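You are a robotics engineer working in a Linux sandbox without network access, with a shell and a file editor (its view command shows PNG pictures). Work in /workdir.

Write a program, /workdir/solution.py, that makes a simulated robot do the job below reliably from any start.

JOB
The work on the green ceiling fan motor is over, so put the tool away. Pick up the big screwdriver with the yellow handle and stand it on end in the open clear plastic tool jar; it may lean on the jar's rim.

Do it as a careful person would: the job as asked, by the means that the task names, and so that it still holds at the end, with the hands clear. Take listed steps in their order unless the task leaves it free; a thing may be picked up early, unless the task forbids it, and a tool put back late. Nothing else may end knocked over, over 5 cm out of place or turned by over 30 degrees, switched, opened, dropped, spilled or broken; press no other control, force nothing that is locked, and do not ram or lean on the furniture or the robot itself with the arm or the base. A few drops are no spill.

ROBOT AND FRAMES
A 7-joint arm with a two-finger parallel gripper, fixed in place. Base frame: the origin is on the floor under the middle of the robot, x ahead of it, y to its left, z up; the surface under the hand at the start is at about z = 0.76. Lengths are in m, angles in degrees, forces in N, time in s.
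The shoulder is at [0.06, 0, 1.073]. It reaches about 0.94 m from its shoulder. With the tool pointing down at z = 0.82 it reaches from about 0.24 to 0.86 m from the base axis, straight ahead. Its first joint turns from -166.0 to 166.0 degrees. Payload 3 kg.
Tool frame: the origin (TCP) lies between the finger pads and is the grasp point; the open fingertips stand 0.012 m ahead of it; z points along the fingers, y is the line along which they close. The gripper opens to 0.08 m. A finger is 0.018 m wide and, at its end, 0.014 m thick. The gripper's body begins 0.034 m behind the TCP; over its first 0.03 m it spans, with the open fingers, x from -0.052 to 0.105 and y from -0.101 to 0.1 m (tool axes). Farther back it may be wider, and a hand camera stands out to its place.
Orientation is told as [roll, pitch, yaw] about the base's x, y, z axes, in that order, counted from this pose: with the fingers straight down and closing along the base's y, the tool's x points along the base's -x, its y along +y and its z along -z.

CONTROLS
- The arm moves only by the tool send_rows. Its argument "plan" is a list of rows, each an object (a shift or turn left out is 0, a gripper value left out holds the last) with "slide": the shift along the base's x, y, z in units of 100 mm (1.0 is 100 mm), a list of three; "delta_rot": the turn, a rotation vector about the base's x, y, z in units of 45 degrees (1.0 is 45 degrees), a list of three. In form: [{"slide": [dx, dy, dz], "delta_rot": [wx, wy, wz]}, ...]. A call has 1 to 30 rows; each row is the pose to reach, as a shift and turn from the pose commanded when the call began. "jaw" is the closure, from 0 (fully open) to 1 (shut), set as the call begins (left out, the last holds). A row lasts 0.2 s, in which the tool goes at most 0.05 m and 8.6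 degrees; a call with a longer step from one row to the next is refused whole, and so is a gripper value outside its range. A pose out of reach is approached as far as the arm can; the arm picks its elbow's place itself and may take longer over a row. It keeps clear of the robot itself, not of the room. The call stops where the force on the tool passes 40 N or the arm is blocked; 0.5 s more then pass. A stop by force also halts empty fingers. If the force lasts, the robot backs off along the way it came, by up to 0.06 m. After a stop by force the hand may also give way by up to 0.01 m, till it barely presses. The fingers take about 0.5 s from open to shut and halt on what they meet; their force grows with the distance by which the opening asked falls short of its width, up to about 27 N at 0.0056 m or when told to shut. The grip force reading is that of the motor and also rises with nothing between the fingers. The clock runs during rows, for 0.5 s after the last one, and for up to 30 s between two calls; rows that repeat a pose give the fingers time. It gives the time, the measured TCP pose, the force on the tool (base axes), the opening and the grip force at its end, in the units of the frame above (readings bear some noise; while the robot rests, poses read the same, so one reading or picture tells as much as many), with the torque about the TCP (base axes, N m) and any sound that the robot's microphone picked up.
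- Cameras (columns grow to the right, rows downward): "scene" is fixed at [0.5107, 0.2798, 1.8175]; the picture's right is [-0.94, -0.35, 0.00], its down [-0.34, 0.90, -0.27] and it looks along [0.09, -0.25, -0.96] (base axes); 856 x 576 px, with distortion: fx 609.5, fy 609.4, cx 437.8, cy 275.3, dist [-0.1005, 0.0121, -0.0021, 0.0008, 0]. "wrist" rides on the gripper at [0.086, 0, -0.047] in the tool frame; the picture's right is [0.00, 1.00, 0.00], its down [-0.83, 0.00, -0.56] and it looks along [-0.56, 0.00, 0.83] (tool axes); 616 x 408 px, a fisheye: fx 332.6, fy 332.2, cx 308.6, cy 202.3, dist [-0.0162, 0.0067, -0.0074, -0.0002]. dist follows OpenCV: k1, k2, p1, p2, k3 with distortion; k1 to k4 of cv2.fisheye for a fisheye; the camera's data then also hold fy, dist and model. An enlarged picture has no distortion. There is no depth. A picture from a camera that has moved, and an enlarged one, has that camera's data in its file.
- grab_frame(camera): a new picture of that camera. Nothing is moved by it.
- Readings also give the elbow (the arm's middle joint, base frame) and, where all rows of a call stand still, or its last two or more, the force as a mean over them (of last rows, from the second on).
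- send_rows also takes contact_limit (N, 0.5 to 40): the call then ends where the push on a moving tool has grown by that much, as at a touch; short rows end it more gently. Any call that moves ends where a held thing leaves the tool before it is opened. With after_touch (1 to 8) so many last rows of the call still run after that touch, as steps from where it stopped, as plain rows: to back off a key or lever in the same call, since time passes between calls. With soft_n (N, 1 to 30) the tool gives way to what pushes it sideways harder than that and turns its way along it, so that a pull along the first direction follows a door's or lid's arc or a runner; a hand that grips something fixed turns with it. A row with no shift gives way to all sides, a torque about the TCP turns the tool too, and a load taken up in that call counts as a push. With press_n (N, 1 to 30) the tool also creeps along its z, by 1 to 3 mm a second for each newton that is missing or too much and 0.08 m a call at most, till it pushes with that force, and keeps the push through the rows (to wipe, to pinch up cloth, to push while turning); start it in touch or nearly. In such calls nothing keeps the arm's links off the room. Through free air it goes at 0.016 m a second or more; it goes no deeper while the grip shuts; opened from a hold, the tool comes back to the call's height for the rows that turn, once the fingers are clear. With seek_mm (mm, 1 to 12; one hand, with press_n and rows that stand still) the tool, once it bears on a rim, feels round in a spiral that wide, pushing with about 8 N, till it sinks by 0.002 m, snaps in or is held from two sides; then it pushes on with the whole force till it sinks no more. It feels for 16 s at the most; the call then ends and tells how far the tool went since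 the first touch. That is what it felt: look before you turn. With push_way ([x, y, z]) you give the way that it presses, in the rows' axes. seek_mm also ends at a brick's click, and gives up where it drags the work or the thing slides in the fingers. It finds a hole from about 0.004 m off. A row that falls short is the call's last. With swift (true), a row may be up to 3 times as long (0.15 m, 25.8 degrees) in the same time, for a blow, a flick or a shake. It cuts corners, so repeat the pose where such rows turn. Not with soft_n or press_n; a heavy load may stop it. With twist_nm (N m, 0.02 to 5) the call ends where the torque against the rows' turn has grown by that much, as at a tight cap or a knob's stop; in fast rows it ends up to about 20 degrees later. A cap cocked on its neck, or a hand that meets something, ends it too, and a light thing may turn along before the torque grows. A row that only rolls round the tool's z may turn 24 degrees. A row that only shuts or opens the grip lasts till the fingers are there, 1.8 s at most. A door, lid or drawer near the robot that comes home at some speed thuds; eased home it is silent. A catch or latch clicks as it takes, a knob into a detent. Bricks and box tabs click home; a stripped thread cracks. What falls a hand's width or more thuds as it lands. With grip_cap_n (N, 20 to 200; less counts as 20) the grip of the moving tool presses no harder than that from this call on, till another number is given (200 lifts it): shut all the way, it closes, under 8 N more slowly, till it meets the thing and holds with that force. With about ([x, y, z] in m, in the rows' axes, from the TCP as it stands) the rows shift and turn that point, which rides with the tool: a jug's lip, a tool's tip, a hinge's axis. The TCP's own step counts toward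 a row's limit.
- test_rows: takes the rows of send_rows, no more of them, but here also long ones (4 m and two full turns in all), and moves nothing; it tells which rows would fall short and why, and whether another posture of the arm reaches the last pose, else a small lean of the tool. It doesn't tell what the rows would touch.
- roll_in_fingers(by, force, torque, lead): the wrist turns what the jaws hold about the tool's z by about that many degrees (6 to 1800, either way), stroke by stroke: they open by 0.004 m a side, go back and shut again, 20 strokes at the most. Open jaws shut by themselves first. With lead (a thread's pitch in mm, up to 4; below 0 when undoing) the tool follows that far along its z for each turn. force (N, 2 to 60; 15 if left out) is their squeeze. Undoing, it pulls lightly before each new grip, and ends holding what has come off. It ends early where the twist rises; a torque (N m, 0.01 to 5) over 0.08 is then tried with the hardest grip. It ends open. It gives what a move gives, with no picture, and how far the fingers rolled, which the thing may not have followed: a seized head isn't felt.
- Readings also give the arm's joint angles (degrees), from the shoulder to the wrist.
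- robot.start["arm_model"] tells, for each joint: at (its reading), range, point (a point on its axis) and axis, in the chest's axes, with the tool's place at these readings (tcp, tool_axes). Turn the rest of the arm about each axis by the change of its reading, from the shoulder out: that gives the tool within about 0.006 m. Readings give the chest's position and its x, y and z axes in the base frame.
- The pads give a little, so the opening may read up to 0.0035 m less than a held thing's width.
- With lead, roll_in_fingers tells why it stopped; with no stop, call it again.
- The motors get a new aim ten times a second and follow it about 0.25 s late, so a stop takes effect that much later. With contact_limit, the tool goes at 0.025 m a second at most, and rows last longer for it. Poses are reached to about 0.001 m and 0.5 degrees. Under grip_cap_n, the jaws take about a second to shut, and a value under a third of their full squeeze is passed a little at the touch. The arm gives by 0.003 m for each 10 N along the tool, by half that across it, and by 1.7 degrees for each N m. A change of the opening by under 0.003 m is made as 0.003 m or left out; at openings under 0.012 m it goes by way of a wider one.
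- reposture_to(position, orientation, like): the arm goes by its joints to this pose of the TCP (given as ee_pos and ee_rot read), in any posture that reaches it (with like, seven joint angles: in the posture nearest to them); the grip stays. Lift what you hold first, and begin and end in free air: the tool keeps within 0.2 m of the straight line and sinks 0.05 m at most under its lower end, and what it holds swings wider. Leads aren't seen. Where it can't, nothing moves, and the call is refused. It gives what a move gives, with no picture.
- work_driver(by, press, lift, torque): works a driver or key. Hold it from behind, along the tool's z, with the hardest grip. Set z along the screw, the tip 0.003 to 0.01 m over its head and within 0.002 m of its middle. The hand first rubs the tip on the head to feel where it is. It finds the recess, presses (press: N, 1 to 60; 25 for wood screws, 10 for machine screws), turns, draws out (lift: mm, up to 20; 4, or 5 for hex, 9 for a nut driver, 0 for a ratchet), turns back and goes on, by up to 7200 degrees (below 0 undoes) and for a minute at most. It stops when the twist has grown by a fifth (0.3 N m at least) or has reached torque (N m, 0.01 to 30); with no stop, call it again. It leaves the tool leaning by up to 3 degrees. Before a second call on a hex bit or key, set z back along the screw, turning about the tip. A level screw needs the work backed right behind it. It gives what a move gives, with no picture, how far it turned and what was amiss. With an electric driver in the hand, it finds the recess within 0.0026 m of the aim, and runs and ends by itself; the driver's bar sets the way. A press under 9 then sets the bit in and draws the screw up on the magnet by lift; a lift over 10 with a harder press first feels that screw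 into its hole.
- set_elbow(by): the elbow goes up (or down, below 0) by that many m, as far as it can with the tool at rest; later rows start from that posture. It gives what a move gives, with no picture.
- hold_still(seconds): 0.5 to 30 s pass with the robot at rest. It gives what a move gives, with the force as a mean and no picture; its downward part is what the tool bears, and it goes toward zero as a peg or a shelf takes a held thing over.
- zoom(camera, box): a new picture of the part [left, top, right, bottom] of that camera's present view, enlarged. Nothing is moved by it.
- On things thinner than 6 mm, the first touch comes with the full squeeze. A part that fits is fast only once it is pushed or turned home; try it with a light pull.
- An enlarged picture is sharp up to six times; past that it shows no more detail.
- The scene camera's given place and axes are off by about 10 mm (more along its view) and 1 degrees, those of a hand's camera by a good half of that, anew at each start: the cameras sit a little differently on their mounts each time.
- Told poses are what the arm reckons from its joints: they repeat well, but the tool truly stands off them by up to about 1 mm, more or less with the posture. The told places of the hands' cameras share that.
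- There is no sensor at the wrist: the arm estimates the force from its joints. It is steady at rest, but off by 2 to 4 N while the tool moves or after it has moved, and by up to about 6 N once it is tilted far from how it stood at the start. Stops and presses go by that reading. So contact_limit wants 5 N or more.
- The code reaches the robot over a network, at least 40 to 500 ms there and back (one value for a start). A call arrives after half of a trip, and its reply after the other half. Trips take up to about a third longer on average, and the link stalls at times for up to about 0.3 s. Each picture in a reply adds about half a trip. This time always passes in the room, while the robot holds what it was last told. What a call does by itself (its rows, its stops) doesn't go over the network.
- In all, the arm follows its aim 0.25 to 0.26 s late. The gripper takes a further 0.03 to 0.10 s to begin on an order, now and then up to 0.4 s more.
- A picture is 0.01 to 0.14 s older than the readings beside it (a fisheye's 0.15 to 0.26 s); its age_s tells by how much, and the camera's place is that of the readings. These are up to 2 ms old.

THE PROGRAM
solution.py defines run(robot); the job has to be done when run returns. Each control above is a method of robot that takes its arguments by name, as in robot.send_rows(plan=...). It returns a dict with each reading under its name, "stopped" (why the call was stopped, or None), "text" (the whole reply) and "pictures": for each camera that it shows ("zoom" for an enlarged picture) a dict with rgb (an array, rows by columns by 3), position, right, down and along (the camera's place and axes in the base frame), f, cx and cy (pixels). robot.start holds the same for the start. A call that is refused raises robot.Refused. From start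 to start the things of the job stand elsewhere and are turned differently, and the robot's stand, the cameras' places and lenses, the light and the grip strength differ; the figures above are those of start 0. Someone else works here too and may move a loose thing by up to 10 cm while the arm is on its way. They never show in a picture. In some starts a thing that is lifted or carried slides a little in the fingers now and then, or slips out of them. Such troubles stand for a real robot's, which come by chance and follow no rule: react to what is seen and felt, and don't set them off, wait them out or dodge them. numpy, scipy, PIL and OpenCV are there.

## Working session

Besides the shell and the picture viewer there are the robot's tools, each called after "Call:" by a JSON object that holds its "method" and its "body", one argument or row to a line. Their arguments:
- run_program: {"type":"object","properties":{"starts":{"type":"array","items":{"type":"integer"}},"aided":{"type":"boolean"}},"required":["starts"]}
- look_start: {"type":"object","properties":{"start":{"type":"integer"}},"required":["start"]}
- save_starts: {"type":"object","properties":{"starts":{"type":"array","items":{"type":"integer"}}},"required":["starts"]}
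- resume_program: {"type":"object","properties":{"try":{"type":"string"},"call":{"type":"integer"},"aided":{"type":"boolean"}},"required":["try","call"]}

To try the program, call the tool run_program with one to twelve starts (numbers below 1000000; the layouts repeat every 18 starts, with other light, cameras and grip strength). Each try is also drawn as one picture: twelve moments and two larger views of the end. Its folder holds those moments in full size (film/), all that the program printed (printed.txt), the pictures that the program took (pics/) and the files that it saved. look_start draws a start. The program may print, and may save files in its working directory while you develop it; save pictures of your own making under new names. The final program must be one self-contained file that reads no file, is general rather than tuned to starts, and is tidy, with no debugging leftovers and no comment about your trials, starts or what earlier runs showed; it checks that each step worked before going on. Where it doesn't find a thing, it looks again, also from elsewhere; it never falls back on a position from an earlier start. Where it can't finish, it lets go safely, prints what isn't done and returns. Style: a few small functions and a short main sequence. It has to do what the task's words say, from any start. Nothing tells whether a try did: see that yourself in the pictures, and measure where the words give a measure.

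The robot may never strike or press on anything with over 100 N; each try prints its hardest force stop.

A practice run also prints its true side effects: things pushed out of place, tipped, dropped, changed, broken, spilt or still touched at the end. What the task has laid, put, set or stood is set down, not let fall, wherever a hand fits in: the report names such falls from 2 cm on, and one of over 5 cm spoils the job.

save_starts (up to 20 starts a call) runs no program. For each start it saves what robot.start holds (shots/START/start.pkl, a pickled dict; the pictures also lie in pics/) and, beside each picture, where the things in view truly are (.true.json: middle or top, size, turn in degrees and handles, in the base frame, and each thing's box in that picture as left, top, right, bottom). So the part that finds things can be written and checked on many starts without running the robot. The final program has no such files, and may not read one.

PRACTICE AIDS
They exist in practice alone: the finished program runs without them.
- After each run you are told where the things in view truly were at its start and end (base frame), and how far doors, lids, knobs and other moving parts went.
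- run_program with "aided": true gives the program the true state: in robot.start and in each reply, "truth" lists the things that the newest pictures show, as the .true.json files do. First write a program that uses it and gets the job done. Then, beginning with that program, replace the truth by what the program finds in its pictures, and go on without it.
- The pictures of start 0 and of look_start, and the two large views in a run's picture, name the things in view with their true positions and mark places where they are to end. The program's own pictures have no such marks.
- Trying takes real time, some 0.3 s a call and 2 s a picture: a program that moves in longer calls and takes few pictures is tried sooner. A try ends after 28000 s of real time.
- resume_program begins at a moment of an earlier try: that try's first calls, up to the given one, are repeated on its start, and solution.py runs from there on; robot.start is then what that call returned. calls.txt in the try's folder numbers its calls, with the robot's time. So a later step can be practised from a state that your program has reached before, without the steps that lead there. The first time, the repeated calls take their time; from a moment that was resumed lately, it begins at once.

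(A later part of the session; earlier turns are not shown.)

```bash
cd /workdir && ls dev runs && cat dev/cam.py dev/mont.py dev/t8.py && cat runs/007_start0/printed.txt && cat runs/007_start0/calls.txt && ls runs/007_start0/pics
```

```text
dev:
cam.py
explore1.py
kin.py
mont.py
t1.py
t2.py
t3.py
t4.py
t5.py
t6.py
t7.py
t8.py
vis.py

runs:
002_start0
003_start0
004_start2
004_start9
005_start0
006_start0
007_start0
import numpy as np, cv2, pickle, json
def load(i): return pickle.load(open(f'/workdir/shots/{i}/start.pkl','rb'))
def truth(i):
    return {t['name']:t for t in json.load(open(f'/workdir/shots/{i}/pics/000_scene.true.json'))['things']}
def loadpic(path):
    p=json.load(open(path+'.json')); p={k:(np.array(v) if isinstance(v,list) else v) for k,v in p.items()}
    p['rgb']=cv2.imread(path+'.png')[:,:,::-1].copy(); return p
def axes(p): return np.array([p['right'],p['down'],p['along']],float)
def project(p,X):
    X=np.asarray(X,float); c=(X-p['position'])@axes(p).T
    x,y,z=c[...,0],c[...,1],c[...,2]
    d=p.get('dist'); m=p.get('model')
    if m=='fisheye':
        r=np.hypot(x,y)+1e-12; t=np.arctan2(r,z); t2=t*t
        s=t*(1+t2*(d[0]+t2*(d[1]+t2*(d[2]+t2*d[3]))))/r; u,v=x*s,y*s
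    else:
        u,v=x/z,y/z
        if d is not None:
            r2=u*u+v*v; k=1+r2*(d[0]+r2*(d[1]+r2*d[4]))
            u,v=u*k+2*d[2]*u*v+d[3]*(r2+2*u*u), v*k+d[2]*(r2+2*v*v)+2*d[3]*u*v
    return np.stack([p['cx']+p['f']*u,p['cy']+p.get('fy',p['f'])*v],-1)
def rays(p,uv):
    uv=np.asarray(uv,float).reshape(-1,2)
    K=np.array([[p['f'],0,p['cx']],[0,p.get('fy',p['f']),p['cy']],[0,0,1]])
    d=p.get('dist')
    if p.get('model')=='fisheye': n=cv2.fisheye.undistortPoints(uv[:,None],K,np.array(d,float))[:,0]
    else: n=cv2.undistortPoints(uv[:,None],K,None if d is None else np.array(d,float))[:,0]
    r=np.c_[n,np.ones(len(n))]@axes(p); return r/np.linalg.norm(r,axis=1,keepdims=True)
def onz(p,uv,z):
    r=rays(p,uv); return p['position']+r*((z-p['position'][2])/r[:,2])[:,None]
def tri(os,ds):
    A=np.zeros((3,3));b=np.zeros(3)
    for o,d in zip(os,ds):
        M=np.eye(3)-np.outer(d,d);A+=M;b+=M@o
    x=np.linalg.solve(A,b)
    return x,[round(float(np.linalg.norm(np.cross(x-o,d))),4) for o,d in zip(os,ds)]
import sys,cv2,numpy as np
out,cols,sc=sys.argv[1],int(sys.argv[2]),float(sys.argv[3])
ims=[]
for f in sys.argv[4:]:
    im=cv2.imread(f); 
    if ims: im=cv2.resize(im,(ims[0].shape[1],ims[0].shape[0]),interpolation=cv2.INTER_AREA if im.shape[1]>ims[0].shape[1] else cv2.INTER_CUBIC)
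    else: im=cv2.resize(im,None,fx=sc,fy=sc,interpolation=cv2.INTER_AREA if sc<1 else cv2.INTER_CUBIC)
    cv2.putText(im,'/'.join(f.split('/')[-3:]).replace('pics/',''),(4,14),0,0.45,(0,255,255),1); ims.append(im)
while len(ims)%cols: ims.append(ims[0]*0)
cv2.imwrite(out,np.vstack([np.hstack(ims[i:i+cols]) for i in range(0,len(ims),cols)]))
import sys; sys.path.insert(0,'/workdir')
import solution as S, numpy as np
from cam import load,truth,loadpic
L=lambda n:loadpic(f'../runs/003_start0/pics/{n:03d}_wrist')
class R: start={'pictures':{'wrist':L(0)}}
e=S.Eye(R)
for n in (7,11,23,27): 
    e.learn(L(n)); S.find_mouth(e.reseated(L(11),e.seat),np.array([.815,-.033]),0.1,0.001);S.find_mouth(e.reseated(L(7),e.seat),np.array([.815,-.033]),0.1,0.001)
print(S.lying_screwdriver(e.reseated(L(27),e.seat)),S.lying_screwdriver(e.reseated(L(23),e.seat)),np.array([.596,.272,0])-0.1225*S.heading(-40))
import re
txt=open('../runs/002_start0/printed.txt').read()
P=[(eval(a),eval(b)) for a,b in re.findall(r'ee_pos: (\[.*?\]) \| ee_rot: (\[.*?\])',txt)]
for n,k in ((22,8),(24,9),(29,12),(32,13),(34,14)):
    class A(S.Arm):
        def __init__(s): s.reading={'ee_pos':P[k][0],'ee_rot':P[k][1],'joint angles':[0]*7,'width':.022,'grasp_force':20}
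    e.look=lambda:e.reseated(loadpic(f'../runs/002_start0/pics/{n:03d}_wrist'),e.seat)
    S.held_screwdriver(A(),e)
   mouth [ 0.826 -0.008  0.94 ] 0.6111867
   go 5.0 [  0.5255   0.1825   1.2    295.4016   0.      60.    ] [-0.      0.0001  0.0003  0.0484  0.0866 -0.    ] w 0.0801 F [0.6, -0.2, -0.5] q [32.6, -10.5, 0.0, 114.0, -30.1, 81.8, -77.1] None
   go 7.2 [  0.7402   0.1727   1.12   295.4016   0.      40.    ] [ 0.0002 -0.0002  0.0001  0.0984  0.      0.1   ] w 0.0801 F [0.9, -0.8, -2.1] q [28.9, 26.3, -3.6, 83.1, -49.9, 77.3, -75.3] None
   seat [ 0.0021  0.0012  0.0016 -0.0009 -0.0191 -0.001 ] [200] 0.6804
   mouth [ 0.815 -0.029  0.94 ] 0.6979306
   go 9.3 [  0.7787   0.0533   1.04   293.8003   0.      40.    ] [-0.0001 -0.0003  0.0003  0.0463 -0.1283 -0.1002] w 0.0801 F [0.5, -0.4, -2.2] q [22.2, 29.8, -10.0, 89.8, -51.8, 62.4, -74.1] None
   go 11.9 [  0.7968   0.0122   1.04   293.8003   0.      40.    ] [ 0.0002 -0.0005  0.      0.0465 -0.1286 -0.0002] w 0.0801 F [0.3, -0.3, -0.7] q [18.8, 31.5, -11.0, 87.7, -51.6, 59.3, -76.9] None
   seat [ 0.0042  0.0011  0.0011  0.0006 -0.0173 -0.012 ] [200, 128, 180] 0.7308
   mouth [ 0.814 -0.032  0.94 ] 0.57160515
   spot [0.039  0.0085 0.    ]
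   go 14.3 [  0.734    0.1513   1.1    293.5698   0.      40.    ] [ 0.0003 -0.      0.0005 -0.0698  0.     -0.1   ] w 0.0801 F [0.7, -0.3, -0.9] q [29.5, 25.1, -6.2, 87.6, -49.6, 75.2, -72.8] None
   go 16.7 [  0.5311   0.1675   1.1    293.5698   0.      90.    ] [-0.0001 -0.0001  0.0001  0.1304  0.1    -0.1   ] w 0.0801 F [-0.2, -1.7, 0.0] q [22.8, -9.5, -3.0, 125.0, -0.6, 64.3, -93.7] None
   lying? 1.2156 0 [  0.5751   0.285  139.6932  -0.6736]
   lying? 0.7363 0.74971485 [  0.4977   0.3505 319.7923  -0.5182]
   test [  0.5176   0.3337   0.7754 139.7923   0.     106.    ] every row is in reach
   go 22.6 [  0.5176   0.3337   1.0154 139.7923   0.     106.    ] [-0.0001 -0.      0.0005 -0.0197  0.0962 -0.1   ] w 0.0801 F [0.1, -1.3, -0.8] q [24.8, 5.7, 15.4, 121.2, -21.8, 52.7, 93.5] None
   seat [ 0.0027  0.0012  0.0014 -0.0004 -0.0184 -0.0062] [200, 128, 180, 264, 126, 34] 0.831
   lying? 1.132 0 [  0.5793   0.2845 140.4633  -0.5271]
   lying? 0.5494 0.4277289 [  0.5012   0.3491 320.3298  -0.4476]
   go 24.9 [  0.5212   0.3325   0.8554 140.3298   0.     106.    ] [-0.0007  0.      0.0001 -0.0572  0.0962 -0.1   ] w 0.0801 F [-0.3, -0.6, 0.2] q [27.2, 22.6, 10.7, 123.9, -35.3, 35.5, 106.0] None
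   lying? 0.9043 0 [  0.5776   0.285  140.3056  -0.5854]
   lying? 0.4137 0.33299088 [  0.5002   0.3494 320.2276  -0.674 ]
   go 26.1 [  0.5202   0.3328   0.8254 140.2276   0.     106.    ] [-0.0004 -0.0001  0.0001  0.1176  0.1923 -0.0999] w 0.0801 F [-1.0, 0.5, -0.2] q [28.4, 26.4, 9.0, 123.2, -38.0, 32.8, 108.7] None
   go 29.1 [  0.5202   0.3328   0.7754 140.2276   0.     106.    ] [-0.0001  0.0004 -0.0001  0.045   0.0962 -0.1   ] w 0.0801 F [-0.3, -1.0, 0.0] q [30.7, 33.2, 5.9, 120.9, -42.0, 28.5, 112.9] None
   jaws 0 0.0226 27.1
   held 0.7783 [ 0.0249 -0.001  -0.0026 21.2662] from butt 0.0242 tip [-0.2034 -0.001   0.0862]
   go 32.2 [  0.5202   0.3328   0.8054 140.2276   0.     106.    ] [-0.0003 -0.0002 -0.0001  0.045   0.0962 -0.1   ] w 0.0226 F [-0.7, 0.5, -1.9] q [29.6, 29.0, 7.4, 122.5, -39.4, 30.9, 110.3] None
   held 0.7339 [ 0.0246 -0.0016 -0.0022 20.9026] from butt 0.0238 tip [-0.2043 -0.0016  0.0852]
   go 34.6 [  0.5202   0.3328   1.01   140.2276   0.     106.    ] [-0.0007  0.      0.0005  0.145   0.0962 -0.1   ] w 0.0226 F [-0.3, 0.1, -1.6] q [26.0, 6.2, 13.9, 121.3, -22.0, 51.9, 93.0] None
   go 40.1 [  0.5311   0.1675   1.05   293.5698   0.     106.    ] [ 0.0005 -0.0005 -0.0001 -0.3698  0.     -0.2   ] w 0.0226 F [-0.1, -0.4, -0.4] q [24.4, -5.4, -9.6, 128.2, 17.0, 60.6, -107.2] None
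   held 0.3564 [ 0.0243  0.0004 -0.0025 20.4675] from butt 0.0236 tip [-0.2053  0.0004  0.0831]
   go 44.0 [  0.5311   0.1675   1.05   293.5698   0.      16.    ] [ 0.0003  0.0003  0.0009 -0.0698 -0.      0.    ] w 0.0226 F [0.3, -1.2, -3.1] q [32.2, 8.5, 10.3, 125.1, -66.6, 93.0, -43.0] None
   held 0.4205 [ 0.0255  0.0005 -0.0032 22.6754] from butt 0.0247 tip [-0.2006  0.0005  0.0913]
   go 46.5 [  0.702    0.2246   1.185  293.5698   0.      16.    ] [-0.      0.0001 -0.0001 -0.0698 -0.      0.    ] w 0.0226 F [-0.2, 0.1, -3.2] q [31.6, 28.4, 7.0, 79.7, -73.3, 99.1, -68.4] None
   mouth [ 0.812 -0.028  0.94 ] 0.609042
   jar moved [-0.002  0.004  0.   ]
   held 0.4168 [ 0.0253  0.0003 -0.003  21.9716] from butt 0.0246 tip [-0.2019  0.0003  0.0886]
   go 50.2 [  0.8233  -0.0232   1.1854 293.5698  -0.      21.9716] [ 0.0002 -0.0005  0.     -0.0698  0.     -0.0716] w 0.0226 F [0.9, -0.3, -3.5] q [11.0, 29.8, -0.8, 76.4, -71.2, 72.0, -79.3] None
   held 0.4426 [ 0.0256  0.0003 -0.0033 22.2132] from butt 0.025 tip [-0.2012  0.0003  0.0894]
   go 51.5 [  0.8233  -0.0232   1.185  293.5698  -0.      22.2132] [ 0.0001 -0.0003  0.0005 -0.0698  0.     -0.3132] w 0.0226 F [1.2, -0.3, -3.5] q [11.0, 29.8, -0.8, 76.4, -71.2, 72.0, -79.3] None
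   go 56.2 [  0.8117  -0.0257   1.089  293.5698   5.084   21.2011] [-0.0001  0.0001 -0.0002  0.0729 -0.0305  0.2387] w 0.0226 F [0.2, -1.4, -2.1] q [11.5, 30.5, -2.5, 87.6, -76.3, 65.8, -62.3] None
   go 60.7 [  0.7857  -0.0314   0.9984 293.5698  17.2803  18.8242] [-0.0003 -0.0004  0.0002  0.0792 -0.1729 -0.0358] w 0.0226 F [0.8, 0.3, -1.4] q [13.3, 31.8, -5.3, 98.6, -86.7, 61.2, -35.3] None
   held 0.4617 [ 0.026   0.0001 -0.0039 23.1595] from butt 0.0254 tip [-0.1993  0.0001  0.0925]
   mouth [ 0.816 -0.034  0.94 ] 0.27465886
   go 62.5 [  0.7898  -0.0306   0.9863 293.5698  16.1267  19.9901] [ 0.0002  0.0002  0.0003  0.254   0.1774 -0.1095] w 0.0226 F [0.6, -0.3, -2.4] q [12.9, 33.4, -5.1, 97.4, -86.1, 60.3, -36.1] None
   go 66.1 [  0.7898  -0.0306   0.9632 293.5698  16.1267  19.9901] [ 0.0001  0.0001  0.013   0.25    0.2453 -0.1646] w 0.0226 F [-0.1, -0.9, -1.3] q [13.0, 34.4, -5.2, 97.3, -86.5, 60.1, -35.0] stopped in row 15: the force on the tool changed by as much as was asked; the commanded pose now lies on the row's line, as far along as the tool got
   time: 66.1
ee_pos: [0.7899, -0.0305, 0.9762]
ee_rot: [-40.9, 64.5, 75.8]
contact_force: [-0.1, -0.9, -1.3]
wrist_torque: [-0.24, -0.11, 0.21]
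width: 0.0226
grasp_force: 27.2
joint angles: [13.0, 34.4, -5.2, 97.3, -86.5, 60.1, -35.0]
elbow: [0.3021, 0.0479, 1.287]
joints allow a turn about the tool's z of: [150.0, -170.0]
chest position: [-0.0, 0.0, 1.073]
chest axes: [[1.0, 0.0, 0.0], [0.0, 1.0, 0.0], [0.0, 0.0, 1.0]]
stopped in row 15: the force on the tool changed by as much as was asked; the commanded pose now lies on the row's line, as far along as the tool got
   touch 0.0019
   held 0.4354 [ 0.0257  0.0002 -0.0034 22.9174] from butt 0.025 tip [-0.2     0.0002  0.092 ]
   jaws 0.03 0.0296 0.1
   jaws 0.042 0.0416 0.0
   jaws 0.056 0.0556 0.3
   jaws 0.08 0.0798 0.0
   go 72.8 [  0.7616   0.0335   0.9962 293.8199  16.372   19.8254] [ 0.0004 -0.0001  0.0001  0.      0.      0.    ] w 0.0798 F [0.5, -2.2, -1.3] q [17.8, 30.2, -2.7, 100.9, -83.1, 66.2, -35.2] None
   go 74.7 [  0.734    0.1513   1.1    293.5698   0.      40.    ] [-0.0003  0.0002 -0.0002  0.0247 -0.2582  0.1993] w 0.0798 F [-0.9, -2.0, -1.1] q [18.8, 25.3, 7.3, 87.0, -54.5, 78.3, -71.2] None
1 0.1 s grab_frame
2 5.0 s send_rows
3 7.2 s send_rows
4 7.3 s grab_frame
5 9.3 s send_rows
6 11.9 s send_rows
7 12.0 s grab_frame
8 12.5 s zoom
9 14.3 s send_rows
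10 16.7 s send_rows
11 16.8 s grab_frame
12 17.0 s test_rows
13 22.6 s send_rows
14 22.7 s grab_frame
15 24.9 s send_rows
16 25.0 s grab_frame
17 26.1 s send_rows
18 29.1 s send_rows
19 30.3 s send_rows
20 30.3 s grab_frame
21 32.2 s send_rows
22 32.3 s grab_frame
23 34.6 s send_rows
24 40.1 s send_rows
25 40.2 s grab_frame
26 44.0 s send_rows
27 44.1 s grab_frame
28 46.5 s send_rows
29 46.6 s grab_frame
30 46.8 s grab_frame
31 50.2 s send_rows
32 50.3 s grab_frame
33 51.5 s send_rows
34 56.2 s send_rows
35 60.7 s send_rows
36 60.8 s grab_frame
37 61.1 s grab_frame
38 62.5 s send_rows
39 66.1 s send_rows
40 66.1 s grab_frame
41 67.4 s send_rows
42 68.4 s send_rows
43 69.3 s send_rows
44 70.3 s send_rows
45 70.4 s grab_frame
46 72.8 s send_rows
47 72.8 s grab_frame
48 74.7 s send_rows
49 74.7 s grab_frame
000_scene.json
000_scene.png
000_wrist.json
000_wrist.png
001_scene.json
001_scene.png
005_wrist.json
005_wrist.png
008_wrist.json
008_wrist.png
009_zoom.json
009_zoom.png
013_wrist.json
013_wrist.png
017_wrist.json
017_wrist.png
019_wrist.json
019_wrist.png
024_wrist.json
024_wrist.png
026_wrist.json
026_wrist.png
031_wrist.json
031_wrist.png
033_wrist.json
033_wrist.png
036_wrist.json
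036_wrist.png
037_wrist.json
037_wrist.png
039_wrist.json
039_wrist.png
045_wrist.json
045_wrist.png
046_wrist.json
046_wrist.png
050_wrist.json
050_wrist.png
055_wrist.json
055_wrist.png
058_wrist.json
058_wrist.png
060_wrist.json
060_wrist.png
```

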